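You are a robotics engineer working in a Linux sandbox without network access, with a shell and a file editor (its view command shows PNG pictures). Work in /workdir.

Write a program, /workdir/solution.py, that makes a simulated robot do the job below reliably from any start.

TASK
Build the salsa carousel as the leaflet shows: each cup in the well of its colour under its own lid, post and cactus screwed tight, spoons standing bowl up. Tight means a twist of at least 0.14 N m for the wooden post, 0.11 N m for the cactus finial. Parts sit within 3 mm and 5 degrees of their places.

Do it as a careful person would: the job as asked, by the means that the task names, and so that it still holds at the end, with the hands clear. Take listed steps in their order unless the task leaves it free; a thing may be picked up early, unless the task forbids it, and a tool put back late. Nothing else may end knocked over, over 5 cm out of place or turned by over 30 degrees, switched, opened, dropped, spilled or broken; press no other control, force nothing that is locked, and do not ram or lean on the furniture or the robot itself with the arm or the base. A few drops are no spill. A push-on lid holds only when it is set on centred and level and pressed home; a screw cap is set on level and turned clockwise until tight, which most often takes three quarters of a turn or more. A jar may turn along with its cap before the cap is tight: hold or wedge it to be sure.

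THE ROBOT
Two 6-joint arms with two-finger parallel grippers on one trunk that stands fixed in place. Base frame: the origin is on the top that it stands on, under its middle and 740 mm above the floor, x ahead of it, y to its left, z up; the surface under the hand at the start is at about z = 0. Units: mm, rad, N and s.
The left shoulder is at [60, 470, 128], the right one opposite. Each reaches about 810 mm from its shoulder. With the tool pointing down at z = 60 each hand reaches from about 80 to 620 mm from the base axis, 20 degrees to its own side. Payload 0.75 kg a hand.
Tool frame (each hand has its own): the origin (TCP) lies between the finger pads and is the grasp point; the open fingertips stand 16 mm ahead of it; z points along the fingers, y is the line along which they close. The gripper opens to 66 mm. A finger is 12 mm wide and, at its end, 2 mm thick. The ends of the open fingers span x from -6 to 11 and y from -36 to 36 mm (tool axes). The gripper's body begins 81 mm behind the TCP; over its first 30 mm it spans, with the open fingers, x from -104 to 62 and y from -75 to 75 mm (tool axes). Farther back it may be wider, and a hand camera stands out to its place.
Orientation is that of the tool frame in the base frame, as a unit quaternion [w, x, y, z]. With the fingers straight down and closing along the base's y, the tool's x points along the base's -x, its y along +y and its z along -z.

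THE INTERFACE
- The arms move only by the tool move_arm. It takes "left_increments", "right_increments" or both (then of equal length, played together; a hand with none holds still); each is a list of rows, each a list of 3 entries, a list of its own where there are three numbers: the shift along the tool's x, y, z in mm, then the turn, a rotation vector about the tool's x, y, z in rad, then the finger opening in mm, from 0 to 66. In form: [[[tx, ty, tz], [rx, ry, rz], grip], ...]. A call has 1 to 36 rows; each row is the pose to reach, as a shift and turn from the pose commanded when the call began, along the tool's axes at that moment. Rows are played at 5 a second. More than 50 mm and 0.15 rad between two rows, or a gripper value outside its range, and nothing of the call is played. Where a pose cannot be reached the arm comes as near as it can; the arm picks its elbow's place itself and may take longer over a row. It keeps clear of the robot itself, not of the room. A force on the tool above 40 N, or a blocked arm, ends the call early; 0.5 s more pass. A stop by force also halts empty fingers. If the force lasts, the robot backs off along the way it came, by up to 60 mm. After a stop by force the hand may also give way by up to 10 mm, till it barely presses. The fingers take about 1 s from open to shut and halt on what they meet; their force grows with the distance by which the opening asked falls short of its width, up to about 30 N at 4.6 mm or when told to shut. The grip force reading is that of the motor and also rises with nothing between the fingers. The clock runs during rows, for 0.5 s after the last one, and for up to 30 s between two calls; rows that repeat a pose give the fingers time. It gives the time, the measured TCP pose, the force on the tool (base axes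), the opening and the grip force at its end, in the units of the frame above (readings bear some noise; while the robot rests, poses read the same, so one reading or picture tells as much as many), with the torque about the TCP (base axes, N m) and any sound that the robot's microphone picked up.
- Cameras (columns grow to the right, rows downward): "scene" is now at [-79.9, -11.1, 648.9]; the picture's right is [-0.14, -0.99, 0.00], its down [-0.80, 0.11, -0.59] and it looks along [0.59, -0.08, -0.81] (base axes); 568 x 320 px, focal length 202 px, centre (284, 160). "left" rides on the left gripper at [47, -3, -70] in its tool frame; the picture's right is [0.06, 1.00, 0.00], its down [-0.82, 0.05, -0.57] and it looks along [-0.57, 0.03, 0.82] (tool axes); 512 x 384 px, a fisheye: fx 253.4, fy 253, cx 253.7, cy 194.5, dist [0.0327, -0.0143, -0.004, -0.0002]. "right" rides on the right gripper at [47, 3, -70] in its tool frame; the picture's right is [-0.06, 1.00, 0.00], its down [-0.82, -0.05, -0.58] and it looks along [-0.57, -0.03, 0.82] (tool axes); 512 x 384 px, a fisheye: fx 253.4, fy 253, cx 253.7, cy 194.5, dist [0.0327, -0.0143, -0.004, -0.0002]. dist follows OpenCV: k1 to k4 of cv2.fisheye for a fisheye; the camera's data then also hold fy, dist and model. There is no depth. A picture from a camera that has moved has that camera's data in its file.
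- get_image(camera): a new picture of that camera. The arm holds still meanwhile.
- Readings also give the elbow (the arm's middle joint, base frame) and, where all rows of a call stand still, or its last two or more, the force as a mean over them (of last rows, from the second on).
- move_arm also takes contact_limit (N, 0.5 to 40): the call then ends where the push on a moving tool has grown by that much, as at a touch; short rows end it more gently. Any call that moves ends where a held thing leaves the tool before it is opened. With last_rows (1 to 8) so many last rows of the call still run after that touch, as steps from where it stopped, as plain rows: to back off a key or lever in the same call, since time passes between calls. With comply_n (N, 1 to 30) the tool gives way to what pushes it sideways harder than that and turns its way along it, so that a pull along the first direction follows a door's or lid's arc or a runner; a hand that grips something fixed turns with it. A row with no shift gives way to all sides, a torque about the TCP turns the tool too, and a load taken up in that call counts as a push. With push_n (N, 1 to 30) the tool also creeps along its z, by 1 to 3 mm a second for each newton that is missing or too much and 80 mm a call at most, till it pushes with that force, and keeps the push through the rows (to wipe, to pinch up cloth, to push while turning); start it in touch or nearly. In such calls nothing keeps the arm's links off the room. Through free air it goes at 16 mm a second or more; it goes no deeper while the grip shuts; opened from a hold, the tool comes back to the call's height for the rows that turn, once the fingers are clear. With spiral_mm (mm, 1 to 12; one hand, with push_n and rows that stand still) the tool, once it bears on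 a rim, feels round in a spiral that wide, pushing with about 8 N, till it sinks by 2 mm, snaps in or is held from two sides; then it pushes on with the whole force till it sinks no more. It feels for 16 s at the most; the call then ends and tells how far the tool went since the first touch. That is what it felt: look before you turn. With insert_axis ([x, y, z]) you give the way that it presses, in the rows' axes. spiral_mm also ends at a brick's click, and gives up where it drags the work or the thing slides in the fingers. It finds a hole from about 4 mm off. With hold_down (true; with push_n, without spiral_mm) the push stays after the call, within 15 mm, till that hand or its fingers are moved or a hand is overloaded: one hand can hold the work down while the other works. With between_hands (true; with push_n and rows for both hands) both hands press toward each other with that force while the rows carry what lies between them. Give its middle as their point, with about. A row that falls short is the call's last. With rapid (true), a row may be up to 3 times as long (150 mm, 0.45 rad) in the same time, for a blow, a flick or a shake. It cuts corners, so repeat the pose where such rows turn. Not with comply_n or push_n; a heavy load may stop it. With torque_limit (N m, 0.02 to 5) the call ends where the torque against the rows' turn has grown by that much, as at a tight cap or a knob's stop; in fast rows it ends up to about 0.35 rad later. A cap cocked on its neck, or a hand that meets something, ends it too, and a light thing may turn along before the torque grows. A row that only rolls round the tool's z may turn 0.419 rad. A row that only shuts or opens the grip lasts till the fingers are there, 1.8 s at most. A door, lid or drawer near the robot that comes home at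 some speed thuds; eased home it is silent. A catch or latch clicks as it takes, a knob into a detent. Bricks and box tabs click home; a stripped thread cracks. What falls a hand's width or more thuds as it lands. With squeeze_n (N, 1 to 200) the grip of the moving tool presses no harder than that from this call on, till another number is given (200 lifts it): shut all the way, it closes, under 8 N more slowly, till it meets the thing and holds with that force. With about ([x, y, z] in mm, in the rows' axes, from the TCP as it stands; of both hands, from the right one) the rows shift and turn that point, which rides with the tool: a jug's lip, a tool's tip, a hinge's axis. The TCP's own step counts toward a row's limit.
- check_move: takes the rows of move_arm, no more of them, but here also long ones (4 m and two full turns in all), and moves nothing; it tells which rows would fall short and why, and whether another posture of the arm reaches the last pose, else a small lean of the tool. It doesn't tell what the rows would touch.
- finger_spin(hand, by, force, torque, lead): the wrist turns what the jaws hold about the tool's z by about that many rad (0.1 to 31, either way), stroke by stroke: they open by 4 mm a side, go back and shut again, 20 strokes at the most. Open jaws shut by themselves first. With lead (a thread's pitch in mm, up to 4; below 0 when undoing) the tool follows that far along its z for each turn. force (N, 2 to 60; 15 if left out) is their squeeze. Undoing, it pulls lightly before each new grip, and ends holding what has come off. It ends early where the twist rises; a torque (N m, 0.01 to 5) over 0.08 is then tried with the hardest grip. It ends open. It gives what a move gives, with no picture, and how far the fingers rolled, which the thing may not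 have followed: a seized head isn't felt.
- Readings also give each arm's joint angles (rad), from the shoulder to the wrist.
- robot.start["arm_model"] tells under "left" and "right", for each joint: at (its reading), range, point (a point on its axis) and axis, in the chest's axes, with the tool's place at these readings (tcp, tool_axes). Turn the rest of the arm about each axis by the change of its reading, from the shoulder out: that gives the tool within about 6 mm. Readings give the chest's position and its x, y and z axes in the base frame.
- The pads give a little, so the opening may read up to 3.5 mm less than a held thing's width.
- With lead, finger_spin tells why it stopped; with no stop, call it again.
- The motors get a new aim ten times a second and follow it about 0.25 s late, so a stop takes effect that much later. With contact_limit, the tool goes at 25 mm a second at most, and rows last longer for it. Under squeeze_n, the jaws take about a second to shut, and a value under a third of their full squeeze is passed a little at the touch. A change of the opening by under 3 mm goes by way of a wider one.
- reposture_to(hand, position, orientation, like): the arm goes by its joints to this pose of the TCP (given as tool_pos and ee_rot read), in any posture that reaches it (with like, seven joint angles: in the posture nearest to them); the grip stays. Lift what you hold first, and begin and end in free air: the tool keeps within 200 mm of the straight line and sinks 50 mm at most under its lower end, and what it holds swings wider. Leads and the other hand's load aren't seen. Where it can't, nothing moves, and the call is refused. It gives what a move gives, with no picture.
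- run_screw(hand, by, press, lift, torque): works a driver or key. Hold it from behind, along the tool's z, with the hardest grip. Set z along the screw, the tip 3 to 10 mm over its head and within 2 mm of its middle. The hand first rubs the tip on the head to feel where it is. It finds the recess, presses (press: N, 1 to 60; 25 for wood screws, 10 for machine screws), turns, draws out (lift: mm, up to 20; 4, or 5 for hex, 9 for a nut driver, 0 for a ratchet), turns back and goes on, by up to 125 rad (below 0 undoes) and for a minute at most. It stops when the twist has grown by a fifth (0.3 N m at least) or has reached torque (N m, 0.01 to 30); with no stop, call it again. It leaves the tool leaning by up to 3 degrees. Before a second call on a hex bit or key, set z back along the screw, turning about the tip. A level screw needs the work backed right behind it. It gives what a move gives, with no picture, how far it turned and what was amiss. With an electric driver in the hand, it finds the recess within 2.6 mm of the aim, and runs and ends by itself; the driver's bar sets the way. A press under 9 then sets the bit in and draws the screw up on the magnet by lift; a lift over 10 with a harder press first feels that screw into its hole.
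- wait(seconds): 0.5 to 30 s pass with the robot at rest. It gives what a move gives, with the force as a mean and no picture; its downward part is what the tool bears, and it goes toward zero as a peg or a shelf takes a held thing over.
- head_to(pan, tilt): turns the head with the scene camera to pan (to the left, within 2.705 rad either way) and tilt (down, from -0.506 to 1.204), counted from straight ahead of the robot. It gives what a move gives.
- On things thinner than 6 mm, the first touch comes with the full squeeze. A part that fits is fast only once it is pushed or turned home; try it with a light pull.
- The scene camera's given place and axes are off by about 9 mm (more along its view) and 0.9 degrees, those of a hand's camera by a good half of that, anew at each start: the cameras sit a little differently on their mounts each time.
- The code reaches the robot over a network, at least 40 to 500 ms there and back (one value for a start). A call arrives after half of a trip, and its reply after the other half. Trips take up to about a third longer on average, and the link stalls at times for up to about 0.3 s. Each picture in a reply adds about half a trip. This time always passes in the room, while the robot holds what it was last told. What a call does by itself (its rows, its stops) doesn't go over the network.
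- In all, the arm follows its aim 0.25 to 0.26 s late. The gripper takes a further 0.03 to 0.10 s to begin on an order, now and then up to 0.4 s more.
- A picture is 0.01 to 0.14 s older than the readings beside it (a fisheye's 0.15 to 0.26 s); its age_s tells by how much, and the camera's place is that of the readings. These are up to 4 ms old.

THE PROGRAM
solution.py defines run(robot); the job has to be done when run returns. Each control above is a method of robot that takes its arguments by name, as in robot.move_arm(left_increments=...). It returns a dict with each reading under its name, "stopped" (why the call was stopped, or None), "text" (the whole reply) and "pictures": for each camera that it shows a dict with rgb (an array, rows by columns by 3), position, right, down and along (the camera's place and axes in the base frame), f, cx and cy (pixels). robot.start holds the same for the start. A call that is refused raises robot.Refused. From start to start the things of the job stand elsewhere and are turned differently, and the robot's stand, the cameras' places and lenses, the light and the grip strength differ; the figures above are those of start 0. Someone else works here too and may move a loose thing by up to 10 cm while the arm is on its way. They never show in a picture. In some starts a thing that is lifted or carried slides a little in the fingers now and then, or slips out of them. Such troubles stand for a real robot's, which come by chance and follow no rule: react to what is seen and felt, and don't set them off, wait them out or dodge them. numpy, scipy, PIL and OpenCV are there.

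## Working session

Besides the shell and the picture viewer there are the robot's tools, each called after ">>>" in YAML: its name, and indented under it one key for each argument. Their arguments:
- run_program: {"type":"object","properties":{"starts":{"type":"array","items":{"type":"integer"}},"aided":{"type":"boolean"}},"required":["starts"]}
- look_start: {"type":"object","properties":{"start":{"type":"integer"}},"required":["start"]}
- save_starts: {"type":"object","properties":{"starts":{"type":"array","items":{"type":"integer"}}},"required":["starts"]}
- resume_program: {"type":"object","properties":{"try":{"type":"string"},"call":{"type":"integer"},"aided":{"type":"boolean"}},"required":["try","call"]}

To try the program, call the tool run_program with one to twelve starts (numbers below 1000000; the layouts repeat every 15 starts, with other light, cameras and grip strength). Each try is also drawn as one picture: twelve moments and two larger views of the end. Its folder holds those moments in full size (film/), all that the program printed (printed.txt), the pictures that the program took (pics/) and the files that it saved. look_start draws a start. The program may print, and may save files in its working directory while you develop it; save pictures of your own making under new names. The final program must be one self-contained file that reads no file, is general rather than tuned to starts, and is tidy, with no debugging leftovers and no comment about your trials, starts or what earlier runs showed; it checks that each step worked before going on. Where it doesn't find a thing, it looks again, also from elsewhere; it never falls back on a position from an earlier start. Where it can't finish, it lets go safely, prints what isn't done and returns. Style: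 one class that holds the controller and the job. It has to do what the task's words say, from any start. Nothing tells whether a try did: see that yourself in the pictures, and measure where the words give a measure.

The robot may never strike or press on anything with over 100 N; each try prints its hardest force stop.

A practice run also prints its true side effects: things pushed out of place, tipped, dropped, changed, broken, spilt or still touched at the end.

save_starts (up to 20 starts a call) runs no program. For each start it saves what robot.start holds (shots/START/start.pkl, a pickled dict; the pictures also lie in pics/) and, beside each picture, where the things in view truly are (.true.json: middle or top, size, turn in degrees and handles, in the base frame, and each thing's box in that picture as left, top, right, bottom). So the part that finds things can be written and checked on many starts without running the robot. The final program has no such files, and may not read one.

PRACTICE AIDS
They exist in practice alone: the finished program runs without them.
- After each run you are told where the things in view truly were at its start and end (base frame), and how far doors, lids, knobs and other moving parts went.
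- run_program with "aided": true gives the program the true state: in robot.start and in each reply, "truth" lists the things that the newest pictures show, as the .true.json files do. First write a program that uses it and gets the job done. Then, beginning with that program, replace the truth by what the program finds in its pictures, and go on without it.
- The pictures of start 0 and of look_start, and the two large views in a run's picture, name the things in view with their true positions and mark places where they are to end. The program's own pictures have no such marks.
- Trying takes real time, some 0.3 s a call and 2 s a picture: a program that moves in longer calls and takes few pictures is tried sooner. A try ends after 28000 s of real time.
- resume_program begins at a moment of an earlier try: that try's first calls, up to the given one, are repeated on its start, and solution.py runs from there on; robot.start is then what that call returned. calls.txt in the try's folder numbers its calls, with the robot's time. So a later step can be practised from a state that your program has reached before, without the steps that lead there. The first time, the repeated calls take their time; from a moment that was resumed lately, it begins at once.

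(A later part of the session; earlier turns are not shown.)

View /workdir/runs/012_start19/film.png

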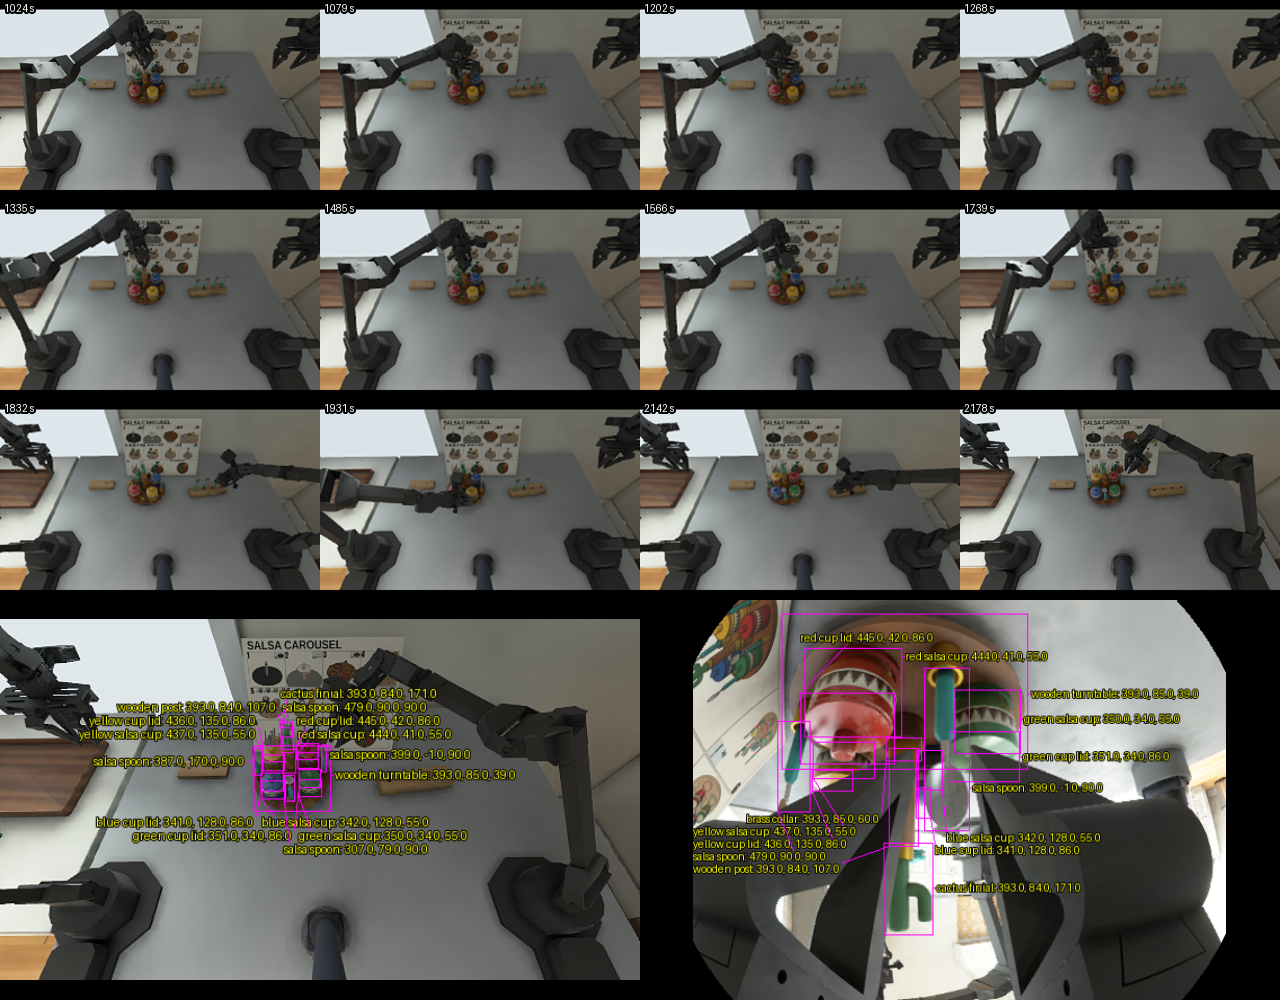

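```bash
cd /workdir/runs; c(){ cut -c1-$1 | sed 's/yaws.*//; s/np.float64//; s/  */ /g'; }; echo 4; grep -B9 -A1 SETBACK 013_start4/dev.txt | c 230; echo 5; n=$(grep -n "PLAN collar" 013_start5/dev.txt | head -1 | cut -d: -f1); tail -n +$n 013_start5/dev.txt | grep -v "^ \|^Trace\|^Key" | head -70 | c 200
```

```text
4
[49] look left ['foot'] True foot:0.92/0.1/0.3 yellow cup:0.88/1.6/0.3 FAIL: foot err [ 0.6 0.9 -0.5] tilt 0/0.0 
[49] PLAN ring ('left', (3.2), 0) cpu 1.5
[50] play l 19 at [269.5 400.2 80. ] miss [-0.5 -0.3 2.3 -0.8 -0.6 -0.3] w 66.1 F [ 0.2 -0.7 5.2] Tz -0.04 j5 -7.1 -6.0
[51] look left ['ring'] True post:0.86/0.5/0.8 peg block:0.99/0.7/0.3 ring:0.75/0.4/0.1 collar:0.94/0.4/0.1 FAIL: ring err [ 0.2 -0.5 -0. ] tilt 0/0.0 
[52] play l 5 at [271.6 399.4 42. ] miss [ 1.5 -1.2 0.3 -0.2 -0.2 -0.1] w 66.1 F [ 1. -0.6 5.5] Tz 0.02 j5 -6.2 -4.8
[53] look left ['ring'] True post:0.85/0.7/1.2 peg block:0.91/0.4/0.2 ring:0.75/0.5/0.1 FAIL: ring err [ 0.1 -0.3 -0. ] tilt 0/0.0 
[54] play l 10 at [269.5 400.2 16.9] miss [-0.4 -0.7 -0.8 -0.1 0. 0. ] w 66.1 F [ 1. -1.4 5.8] Tz 0.03 j5 -6.0 -4.7
[55] look left ['ring'] True post:0.84/0.5/1.6 peg block:0.91/0.8/0.4 ring:0.72/0.4/0.1 FAIL: ring err [ 0.1 -0.2 -0. ] tilt 0/0.0 
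[56] play l 0 at [268.8 400.7 16.6] miss [-0.6 0.4 -0.5 0.1 0.1 -0. ] w 49.5 F [0.8 0.1 3.2] Tz -0.1 j5 -6.1 -4.7
[56] SETBACK the fingers did not close on the ring close_on < pick < fit < advance < logged
[57] play l 0 at [268.6 400.4 16.3] miss [-0.2 -0.3 -0.3 0.1 0.1 0. ] w 64.6 F [ 2.7 -1.2 2. ] Tz -0.08 j5 -5.9 -4.7
5
[86] PLAN collar ('left', (6.0), 12) cpu 2.7
[87] play l 22 at [267.1 422.9 79.8] miss [ 0. -2.4 2.6 -1.2 -0.6 0.2] w 47.4 F [ 0.5 -0.6 2.6] Tz 0.03 j5 -0.7 -0.0
[88] look left ['collar'] True peg block:1.00/0.4/0.2 cactus:0.81/0.4/1.8 post:0.86/0.7/0.2 collar:0.80/1.2/0.1 FAIL: collar err [-4.7 8.2 -0. ] tilt 0/0.0 
[89] play l 6 at [262.1 426.4 40.7] miss [ 1.9 -0.9 -1.2 -0.1 -0.1 -0.1] w 47.4 F [ 0.2 -0.1 4.4] Tz 0.08 j5 -0.1 0.7
[90] look left ['collar'] True peg block:1.00/0.2/0.2 cactus:0.79/0.7/0.4 post:0.89/0.7/0.3 collar:0.80/1.2/0.5 FAIL: collar err [-4.6 8.2 -0. ] tilt 0/0.0 
[91] play l 10 at [255.3 428.2 20.7] miss [-0.2 -0.4 2.3 -0.2 0. -0.1] w 47.4 F [ 0.9 -1.2 3.9] Tz 0.08 j5 -0.2 0.8
[92] play l 7 at [255.8 428.9 17.2] miss [ 0.3 0.3 -1.2 0.1 0. 0.1] w 47.4 F [0.8 0. 3.6] Tz -0.07 j5 0.2 1.0
[93] play l 8 at [254.8 428.4 18.1] miss [-0.7 -0.2 -0.3 0.1 -0. -0.3] w 47.4 F [1.1 0.2 4.3] Tz -0.02 j5 -0.0 0.7
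[94] look left ['collar'] True collar:0.79/0.7/0.3 FAIL: collar err [-4.5 8.3 -0. ] tilt 0/0.0 
[95] play l 0 at [254.4 428.5 17.6] miss [-0.8 -0.1 -0.6 0.1 0.1 0. ] w 26.7 F [ 6.6 -1.8 4.8] Tz 0.06 j5 0.1 0.7
[96] play l 8 at [255. 429.3 48.2] miss [ 0.5 0.8 0.6 -0.1 -0.1 0. ] w 26.7 F [-0.5 -0.6 -6.2] Tz 0.0 j5 -0.2 0.6
[97] look left ['collar'] True peg block:1.00/0.3/0.2 cactus:0.75/0.4/1.1 collar:0.96/1.0/0.9 FAIL: collar err [-3.7 7.7 -1. ] tilt 0/0.9 
[98] play l 23 at [313.1 30.5 117.5] miss [ 0.2 -0.2 0.6 1.1 -0.8 0.8] w 26.7 F [ 11.7 -21.4 2.4] Tz 0.0 j5 2.1 2.0
[99] look left ['collar', 'turntable'] False turntable:0.94/0.2/0.2 yellow cup:0.85/0.9/0.7 blue lid:0.91/0.4/0.3 green cup:0.86/0.4/0.2 FAIL:collar collar err [ 0.6 6.6 -0.5] tilt 2/1.3 turntable e
[99] SETBACK the collar is not in the hand as it should be check_hold < insert < fit < advance < logged
[100] play l 0 at [313.1 30.9 118. ] miss [-0.1 0.4 0.4 0. -0. 0.1] w 26.7 F [ 10.3 -19.1 1.5] Tz 0.0 j5 2.1 2.0
[101] play l 23 at [249.8 427.9 53.3] miss [-4.7 -0.9 -0.9 -1.1 -1. -0.3] w 26.7 F [1.3 0.7 4. ] Tz 0.0 j5 -1.0 -0.2
[102] play l 5 at [255.2 429.2 45.2] miss [ 0.7 0.3 -0.1 -0.2 -0. 0.3] w 26.7 F [-6.4 1.3 -0.3] Tz 0.04 j5 -0.2 0.8
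[103] play l 6 at [253.4 428.6 35.3] miss [-1.1 -0.3 0.2 0.2 -0. -0.2] w 26.7 F [ 0.5 -0.2 3.5] Tz 0.0 contact j5 0.2 0.9
[104] play l 6 at [253.7 428.5 25.4] miss [-0.8 -0.3 0.2 0.2 -0. -0.2] w 26.7 F [1.7 0.1 3.5] Tz -0.03 contact j5 0.2 0.9
[105] play l 6 at [254. 428.4 17.3] miss [-0.5 -0.4 2.1 0.1 -0.1 -0.2] w 26.7 F [-0.1 -0.1 17.3] Tz -0.02 contact j5 0.2 0.9
[105] LOWERED collar [-0.4 -0.4 -0.9] 0.1
[106] play l 2 at [254. 428.2 17.4] miss [-0. -0.3 0. 0. -0. -0.1] w 26.7 F [-0.7 1.1 9. ] Tz 0.09 j5 0.2 1.1
[107] play l 0 at [254. 428.1 17.6] miss [-0. -0. 0.2 0.1 0. 0.2] w 37.4 F [-2.7 0.4 0.1] Tz 0.06 j5 0.4 1.1
[108] play l 9 at [267. 423.8 76.4] miss [ 1. -0.8 0.2 0.2 -0.1 -0.1] w 37.4 F [ 1.7 0.7 -5.3] Tz -0.03 j5 0.7 0.9
[108] PLAN collar ('left', (6.7), 12) cpu 2.9
[109] play l 1 at [265.5 425.5 76.5] miss [-0.3 0.7 -0.1 0.1 0.1 -0.2] w 47.5 F [ 7.5 -1.5 -0.7] Tz -0.06 j5 0.1 0.5
[110] look left ['collar'] False peg block:1.00/0.2/0.2 cactus:0.82/0.1/1.6 post:0.85/0.7/0.2 FAIL:collar collar err [-45.9 -42.6 -0.8] tilt 0/1.1 
[110] search left collar True [287.7 476.1 -0. ] 1.0
[110] SETBACK the collar is not where it was reach_for < pick < fit < advance < logged
[110] PLAN collar ('left', (5.5), 12) cpu 2.9
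[111] play l 5 at [305. 477. 76.] miss [-1.8 0.2 -1.2 -0.3 0.1 0.2] w 47.5 F [-7.4 -0.3 -1.6] Tz -0.01 j5 0.8 1.7
[112] look left ['collar'] True peg block:1.00/0.1/0.0 cactus:0.87/0.9/1.2 collar:0.81/4.6/0.4!56 FAIL: collar err [-4.2 8.1 -0. ] tilt 0/0.0 
[113] play l 5 at [302.7 479.6 42.5] miss [ 0.5 -0.6 0.6 0. 0.2 -0.3] w 47.5 F [1. 0. 3.8] Tz -0.01 j5 0.3 1.1
[114] look left ['collar'] True peg block:1.00/0.1/0.3 cactus:0.84/0.4/1.4 collar:0.79/1.2/0.6 FAIL: collar err [-3.9 8.3 -0. ] tilt 0/0.0 
[115] play l 10 at [297.5 480.1 17.6] miss [ 0.1 -0.3 -0.8 0.1 0.2 -0.1] w 47.5 F [1.4 0.3 4. ] Tz -0.04 j5 0.5 1.4
[116] look left ['collar'] True peg block:1.00/0.3/0.5 cactus:0.80/0.4/1.3 collar:0.81/0.5/0.2 FAIL: collar err [-3.7 8.3 -0. ] tilt 0/0.0 
[117] play l 0 at [297.3 479.5 16.6] miss [-0.5 -0.5 -1.3 -0.3 -0.1 0.3] w 24.9 F [ 3.5 -1.1 6.5] Tz -0.05 j5 0.4 1.4
[118] play l 8 at [297.6 479.9 48.6] miss [ 0.3 0.4 2.1 -0. -0.4 0.1] w 24.9 F [ 0.9 0.4 -6.6] Tz 0.06 j5 0.4 1.4
[119] look left ['collar'] True peg block:1.00/0.2/0.1 cactus:0.87/0.5/1.6 collar:0.96/1.2/0.7 FAIL: collar err [-4.1 8.9 -0.7] tilt 0/1.1 
[119] SETBACK the collar has swung too far in the hand insert < fit < advance < logged
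[120] play l 0 at [298.2 480. 48.9] miss [ 0.2 0.1 0.5 -0. -0. 0. ] w 24.9 F [-0.1 0.2 -5.2] Tz 0.06 j5 0.4 1.4
[121] play l 1 at [296.6 481. 52.9] miss [-0.8 0.8 -0.2 0.2 0.1 -0.1] w 24.9 F [ 1. 0.5 -6.1] Tz 0.03 j5 0.4 1.1
[122] play l 5 at [296.1 479.6 42.6] miss [-1.3 -0.7 -1.4 -0.1 0.2 -0.2] w 24.9 F [ 1.1 -0.1 3.7] Tz -0.02 j5 0.1 1.0
[123] play l 8 at [298. 479.9 43.1] miss [ 0.5 -0.3 -0.9 -0.1 0.1 0.1] w 24.9 F [ 1. -0.2 3.6] Tz 0.06 j5 0.4 1.4
[124] play l 6 at [298.5 480.5 34.4] miss [ 1. 0.3 1.2 -0.1 0. 0.1] w 24.9 F [ 1. -0.3 4.1] Tz 0.0 contact j5 0.3 1.1
[125] play l 6 at [298.8 480.8 24.5] miss [ 1.3 0.5 1.3 -0.1 0.1 0.1] w 24.9 F [ 1.8 -0.9 3.1] Tz 0.04 contact j5 0.2 1.1
[126] play l 5 at [298.4 480. 16.4] miss [ 1. -0.3 2.4 -0.1 0. 0. ] w 24.9 F [-0.1 0.7 8.8] Tz -0.01 contact j5 0.3 1.1
[126] LOWERED collar [ 1. -0.3 -0.6] 0.1
[127] play l 2 at [298.3 480. 16.5] miss [-0.1 -0. 0.1 -0. 0.1 0. ] w 24.9 F [ 1.6 -0.4 2. ] Tz -0.02 j5 0.3 1.1
[128] play l 0 at [298.2 480. 16.5] miss [-0.1 -0. -0. -0. 0. 0. ] w 37.9 F [-0.1 0.2 1.4] Tz -0.01 j5 0.3 1.1
[129] play l 9 at [311.3 481.1 75.6] miss [ 0.5 1. 0.5 0. -0.3 0.2] w 37.9 F [ 0.1 -0.8 -6.3] Tz 0.07 j5 0.3 1.1
[129] PLAN collar ('left', (5.4), 12) cpu 2.7
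[130] play l 4 at [309.3 475.2 77.8] miss [-0. 0.1 1. 0. -0. 0. ] w 48.0 F [ 7.3 -0.6 0. ] Tz 0.08 j5 -10.4 -9.7
[131] look left ['collar'] True peg block:1.00/0.1/0.3 post:1.00/0.2/0.1 collar:0.80/1.6/0.3 FAIL: collar err [-3.7 8.9 -1.4] tilt 0/0.9 
[132] play l 5 at [301.9 475. 41.4] miss [-0.7 -1.9 0.7 -0.1 0.2 -0.3] w 48.0 F [ 0.7 -1.6 3.1] Tz 0.02 j5 -10.4 -9.4
[133] look left ['collar'] True peg block:1.00/0.1/0.0 collar:0.80/0.2/0.9 FAIL: collar err [-3.6 8.8 -1.4] tilt 0/1.5 
[134] play l 10 at [299.2 479.1 16.1] miss [ 1. 0.9 -1.1 0. -0.1 -0.1] w 48.0 F [ 5. -0.4 9.3] Tz -0.04 j5 -10.2 -9.1
[135] play l 8 at [297.5 477.5 17. ] miss [-0.6 -0.7 -0.2 0.1 0. -0.2] w 48.0 F [ 1.6 -0.4 3.8] Tz 0.02 j5 -9.9 -9.0
[136] look left ['collar'] True peg block:1.00/0.1/0.3 collar:0.83/0.6/0.4 FAIL: collar err [-3.6 8.8 -1. ] tilt 0/1.2 
[137] play l 0 at [297.5 477.7 16.7] miss [-0.3 0.2 -0.5 0. -0. -0.1] w 26.6 F [ 3.3 -0.6 4.8] Tz 0.05 j5 -9.9 -9.0
[138] play l 8 at [298.3 478.2 47.9] miss [0.8 0.5 1.2 0.2 0.1 0. ] w 26.6 F [ 0.6 -1. -7.1] Tz -0.1 j5 -10.2 -9.6
[139] look left ['collar'] True peg block:1.00/0.1/0.1 cactus:0.91/0.4/0.7 collar:0.96/0.6/0.4 FAIL: collar err [-3.9 8.8 -1. ] tilt 0/1.2 
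[139] SETBACK the collar has swung too far in the hand insert < fit < advance < logged
[140] play l 0 at [299. 478.1 48.1] miss [ 0.4 -0. 0.3 -0. -0.1 -0. ] w 26.6 F [ 0.7 0.9 -5.1] Tz -0.05 j5 -10.2 -9.6
[141] play l 1 at [297.9 479. 52.5] miss [-0.1 0.8 -0.2 -0. -0.5 0.2] w 26.6 F [ 1.6 -0.4 -6. ] Tz -0.09 j5 -10.5 -9.9
[142] play l 5 at [296.1 477.6 42.9] miss [-1.9 -0.6 -0.8 -0.2 0.3 0.1] w 26.6 F [ 1.8 -0.3 3.4] Tz -0.03 j5 -10.4 -9.7
[143] play l 8 at [299.2 477.9 44.3] miss [ 1.2 -0.3 0.6 0.2 0.4 -0.1] w 26.6 F [ 1.9 -0.5 3. ] Tz 0.04 j5 -10.2 -9.6
[144] play l 7 at [298. 478.2 44.6] miss [ 0. -0. 0.8 -0.2 -0.3 -0. ] w 26.6 F [1.2 0.9 3.5] Tz 0.06 j5 -10.6 -9.9
[145] play l 6 at [297. 478. 33.5] miss [-1. -0.2 -1. -0.2 -0. -0.1] w 26.6 F [1.6 0.3 4. ] Tz 0.01 contact j5 -10.6 -9.5
```

```bash
cd /workdir/runs; c(){ cut -c1-$1 | sed 's/yaws.*//; s/np.float64//; s/  */ /g'; }; echo 0; grep -v "play" 013_start0/dev.txt | grep -n "spoon\|rack" | head -14 | c 260; echo 13; grep -v "play" 013_start13/dev.txt | grep "ring\|leaflet" | head -8 | c 260
```

```text
0
3:[12] search scene rack True [ 425. -125.8 0. ] 1.0
21:[18] look right ['rack'] True rack:1.00/14.7/2.8 third spoon:1.00/1.3/0.5 fourth spoon:1.00/1.2/0.9 yellow cup:0.89/3.5/0.6 red lid:1.00/5.9/0.2 FAIL: 
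25:[28] look right ['first spoon'] False rack:1.00/0.2/0.1 second spoon:1.00/0.6/0.2 FAIL: 
26:[28] search right first spoon False [ 405.3 -196.7 8. ] 1.0
27:[30] search right first spoon False [ 405.3 -196.7 8. ] 1.0
28:[33] search scene first spoon False [ 405.3 -196.7 8. ] 1.0
29:[35] search scene first spoon True [ 475.2 -234. 5.4] 0.0
30:[37] look right ['first spoon'] False rack:1.00/1.6/0.4 second spoon:0.97/0.3/0.0 red lid:1.00/1.0/0.3 FAIL:first spoon 
31:[37] search right first spoon False [ 475.2 -234. 5.4] 0.0
32:[40] search scene first spoon False [ 475.2 -234. 5.4] 0.0
33:[42] search scene first spoon False [ 475.2 -234. 5.4] 0.0
34:[44] search scene first spoon True [ 422. -175.6 5.4] 0.0
35:[46] look right ['first spoon'] False rack:0.92/1.1/0.2 second spoon:1.00/0.7/0.6 third spoon:1.00/1.0/0.8 red lid:1.00/0.4/0.2 FAIL: 
36:[46] search right first spoon False [ 422. -175.6 5.4] 0.0
13
[12] search scene leaflet True [464.2 55. 3.8] 1.0
[12] search scene ring False [0. 0. 0.] 1.0
[12] search scene ring True [532.4 346.2 0. ] 1.0
[29] look left ['post'] True post:0.88/4.3/0.4 ring:0.67/2.6/0.2 FAIL: 
[31] PLAN ring None cpu 0.5
[31] ASIDE ring
[31] PLAN ring None cpu 0.5
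[31] PLAN ring None cpu 0.5
```

```bash
cd /workdir/dev; wc -l p*.py build.py devwrap.py; cat build.py; ls /workdir /workdir/runs | head -60
```

```text
    85 p0_geom.py
   107 p1_shapes.py
   320 p2_vision.py
   170 p3_kin.py
    85 p4_parts.py
   298 p5_est.py
   184 p6_move.py
   479 p7_job.py
     8 build.py
   103 devwrap.py
  1839 total
import glob,sys,os
d=os.path.dirname(os.path.abspath(__file__))
src=''.join(open(f).read() for f in sorted(glob.glob(d+'/p[0-9]_*.py')))
if len(sys.argv)>1 and sys.argv[1]!='final':
    resume=None
    if len(sys.argv)>2: resume=glob.glob(f'/workdir/runs/{sys.argv[2]}*/ck_{int(sys.argv[3]):04d}.pkl')[0]
    src+=open(d+'/devwrap.py').read()+f'RESUME = {resume!r}\n'+open(f'{d}/{sys.argv[1]}.py').read()
compile(src,'solution.py','exec'); open('/workdir/solution.py','w').write(src); print(len(src.split('\n')),'lines')
/workdir:
dev
pics
runs
shots
solution.py
start0

/workdir/runs:
002_start1
003_start0
004_start0
005_start1
006_start5
007_start17
007_start18
007_start19
007_start20
007_start21
007_start22
007_start23
007_start24
007_start25
007_start26
007_start27
007_start28
008_start1
009_start1
010_start1
010_start17
010_start19
010_start20
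011_start19
012_start19
013_start0
013_start13
013_start4
013_start5
```

```bash
cd /workdir/dev; cat p0_geom.py p1_shapes.py
```

```text
"""Builds the salsa carousel with two arms, guided by the head and hand cameras."""
from copy import copy
from itertools import combinations, islice, product
from types import SimpleNamespace

import cv2
import numpy as np
from scipy.linalg import block_diag
from scipy.spatial.transform import Rotation

# ---------------------------------------------------------------------------------------------
# Poses: 4 x 4 matrices in mm. A twist is (shift, rotation vector) about a given point.

UP = np.array([0.0, 0.0, 1.0])


def pose(position=(0, 0, 0), rotation=None):
    matrix = np.eye(4)
    matrix[:3, 3] = position
    if rotation is not None:
        matrix[:3, :3] = rotation
    return matrix


def turn(vector):
    return cv2.Rodrigues(np.asarray(vector, float).reshape(3, 1))[0]


def turn_vector(rotation):
    return Rotation.from_matrix(rotation).as_rotvec()


def turn_z(angle):
    return turn([0, 0, angle])


def rotation_of(columns):
    u, _, vt = np.linalg.svd(np.asarray(columns, float))
    return u @ vt


def inverse(matrix):
    return pose(-matrix[:3, :3].T @ matrix[:3, 3], matrix[:3, :3].T)


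def apply(matrix, points):
    return np.asarray(points, float) @ matrix[:3, :3].T + matrix[:3, 3]


def twisted(matrix, twist, about=None):
    about = matrix[:3, 3] if about is None else about
    rotation = turn(twist[3:])
    return pose(about + rotation @ (matrix[:3, 3] - about) + twist[:3], rotation @ matrix[:3, :3])


def twist_between(start, end):
    return np.r_[end[:3, 3] - start[:3, 3], turn_vector(end[:3, :3] @ start[:3, :3].T)]


def unit(vector):
    vector = np.asarray(vector, float)
    return vector / (np.linalg.norm(vector, axis=-1, keepdims=True) + 1e-12)


def align(source, target):
    """The smallest rotation that takes one direction to another."""
    axis = np.cross(source, target)
    return turn(unit(axis) * np.arctan2(np.linalg.norm(axis), np.dot(source, target)))


def wrap(angle, period=2 * np.pi):
    return (angle + period / 2) % period - period / 2


def heading(vector):
    return np.arctan2(vector[1], vector[0])


def level(angle):
    return np.array([np.cos(angle), np.sin(angle), 0.0])


def skew(v):
    return np.array([[0, -v[2], v[1]], [v[2], 0, -v[0]], [-v[1], v[0], 0.0]])


# ---------------------------------------------------------------------------------------------
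# Shapes of the parts, made of turned pieces and slabs. They serve both vision and planning.

COLOURS = dict(
    table=(170, 170, 170), red=(180, 80, 72), yellow=(215, 170, 70), green=(80, 132, 88), blue=(72, 100, 152),
    wood=(155, 105, 73), pine=(195, 158, 112), hole=(45, 28, 15), brass=(215, 175, 70), bronze=(115, 72, 20),
    white=(242, 238, 232), shade=(80, 72, 62), iron=(68, 66, 64), steel=(170, 170, 172), cream=(170, 163, 145),
    glaze=(128, 118, 102), teal=(55, 150, 140), paper=(215, 212, 200), print=(110, 75, 45), ivory=(222, 215, 194),
    mixed=(150, 145, 130))
MATERIAL = {name: number for number, name in enumerate(COLOURS)}
WELL_COLOURS = ("yellow", "blue", "green", "red")
WELLS = [67.3 * level(np.pi / 4 + k * np.pi / 2) + 10 * UP for k in range(4)]
SOCKETS = [pose(86.3 * level(k * np.pi / 2) + 10 * UP, turn_z((k + 1) * np.pi / 2)) for k in range(4)]
RACK_HOLES = [pose((x, 0, 8)) for x in (-75, -25, 25, 75)]
SIDEWAYS = turn([0, np.pi / 2, 0])


def lathe(profile, position=(0, 0, 0), rotation=None):
    """A turned piece. Each entry is (radius, height), with the material where a new one begins."""
    outline = np.array([entry[:2] for entry in profile], float)
    names = []
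    for entry in profile[:-1]:
        names.append(entry[2] if len(entry) > 2 else names[-1])
    radius, middle = outline[:, 0].max(), (outline[:, 1].min() + outline[:, 1].max()) / 2
    return SimpleNamespace(
        outline=outline - [0, middle], material=np.array([MATERIAL[name] for name in names]),
        pose=pose(position, rotation) @ pose(middle * UP), half=np.array([radius, radius, np.ptp(outline[:, 1]) / 2]))


def rod(radius, low, high, material, position=(0, 0, 0), rotation=None):
    return lathe([(0, low, material), (radius, low), (radius, high), (0, high)], position, rotation)


def slab(size, material, position, rotation=None):
    return SimpleNamespace(outline=None, material=MATERIAL[material], pose=pose(position, rotation),
                           half=np.array(size) / 2)


def rim_points(piece):
    """Points round the two ends and the waist of a piece."""
    if piece.outline is None:
        return apply(piece.pose, np.array(list(product((-1, 1), repeat=3))) * piece.half)
    count = int(np.clip(piece.half[0] / 2, 8, 48))
    circle = np.array([level(angle) for angle in np.arange(count) * 2 * np.pi / count])
    heights = np.linspace(-1, 1, 2 + int(piece.half[2] / 8))
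    return apply(piece.pose, np.vstack([(circle + height * UP) * piece.half for height in heights]))


def make_body(*pieces):
    points = np.vstack([rim_points(piece) for piece in pieces])
    middle = (points.min(0) + points.max(0)) / 2
    return SimpleNamespace(pieces=pieces, points=points, middle=middle,
                           bound=np.linalg.norm(points - middle, axis=1).max() + 1)


def turntable_body():
    wells = [lathe([(28, 0, colour), (28, 4.4), (23.7, 4.4), (23.25, 0)], place)
             for colour, place in zip(WELL_COLOURS, WELLS)]
    sockets = [lathe([(10.5, 0, "bronze"), (10.5, 23.4, "brass"), (7.5, 23.4), (5.9, 21.5, "hole"), (5.9, 0)],
                     place[:3, 3]) for place in SOCKETS]
    return make_body(lathe([(6.4, 0, "wood"), (105, 0), (105, 10), (18, 10)]),
                     lathe([(18, 10, "wood"), (18, 34), (6.4, 34, "hole"), (6.4, 10), (6.4, 0)]), *wells, *sockets)


def cup_body(colour):
    return make_body(lathe([(0, 0, colour), (21.7, 0), (21.7, 5), (26, 12), (27.7, 21, "mixed"), (27.7, 28, "cream"),
                            (27.7, 37.2, colour), (28.2, 44), (26.2, 46), (24, 44.8, "glaze"), (23, 25),
                            (18.55, 2.6, "shade"), (0, 2.6)]))


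def lid_body(colour):
    return make_body(lathe([(0, 0, "ivory"), (21, 0), (22.8, 6, colour), (27.8, 6), (27.8, 8.3), (7, 13)]),
                     lathe([(7, 13, colour), (7, 26.5), (5.5, 28), (0, 28)]))


def cactus_body():
    def stem(radius, low, high, x):
        return lathe([(0, low, "green"), (radius, low), (radius, high - 3), (radius - 0.9, high - 0.9),
                      (radius - 3, high), (0, high)], (x, 0, 0))

    bends = [rod(5, -1.5, 8.6, "green", (14 * side, 0, 30), turn([0, side * np.pi / 4, 0])) for side in (-1, 1)]
    return make_body(lathe([(3, 6, "hole"), (3, 0, "brass"), (11, 0, "bronze"), (11, 11, "brass"), (7.9, 11)]),
                     stem(7.9, 11, 62, 0), stem(5, 33.5, 53, -19), stem(5, 33.5, 53, 19), *bends,
                     rod(5, -15.5, 15.5, "green", (0, 0, 30), SIDEWAYS))


def leaflet_body():
    lean = turn([0, 0.5, 0])
    pictures = [(150, 215, 33, "iron"), (50, 208, 33, "shade"), (-50, 223, 34, "print"), (-150, 212, 34, "mixed"),
                (150, 128, 30, "mixed"), (50, 128, 30, "mixed"), (-55, 125, 27, "mixed"), (-150, 122, 24, "mixed"),
                (150, 36, 24, "mixed"), (22, 42, 35, "print"), (-126, 45, 34, "print")]
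    return make_body(slab((8, 420, 310), "paper", lean @ [4, 0, 155], lean),
                     *[rod(radius, -0.5, 0, colour, lean @ [0, y, z], lean @ SIDEWAYS)
                       for y, z, radius, colour in pictures])


FOOT = make_body(lathe([(0, 0, "iron"), (70, 0), (70, 7), (30, 14), (6, 14)]),
                 lathe([(6, 14, "steel"), (6, 64), (4, 65), (4, 76), (3, 77), (0, 77)]))
RING = make_body(lathe([(6.4, 0, "white"), (27, 0, "glaze"), (27, 8, "white"), (6.4, 8, "shade"), (6.4, 0)]))
COLLAR = make_body(lathe([(6.4, 0, "brass"), (14, 0, "bronze"), (14, 8, "brass"), (6.4, 8, "hole"), (6.4, 0)]))
POST = make_body(lathe([(4, 8, "hole"), (4, 0, "brass"), (11.5, 0, "bronze"), (11.5, 12, "wood"), (11.5, 74.5),
                        (2.9, 74.5)]), lathe([(2.9, 74.5, "steel"), (2.9, 83), (0, 83)]))
SPOON = make_body(lathe([(0, 0, "teal"), (4, 0), (5.4, 2), (5.4, 66), (4, 70), (2, 70)]), rod(2, 70, 84, "mixed"),
                  *[rod(11.5, -4, 4, "mixed", (0, 0, z), turn([-np.pi / 2, 0, 0])) for z in (95, 105)])
RACK = make_body(slab((200, 56, 30), "pine", (0, 0, 15)))
PEG_BLOCK = make_body(slab((140, 56, 15), "pine", (0, 0, 7.5)), *[rod(3, 15, 27, "pine", (x, 0, 0)) for x in (-36, 36)])
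```

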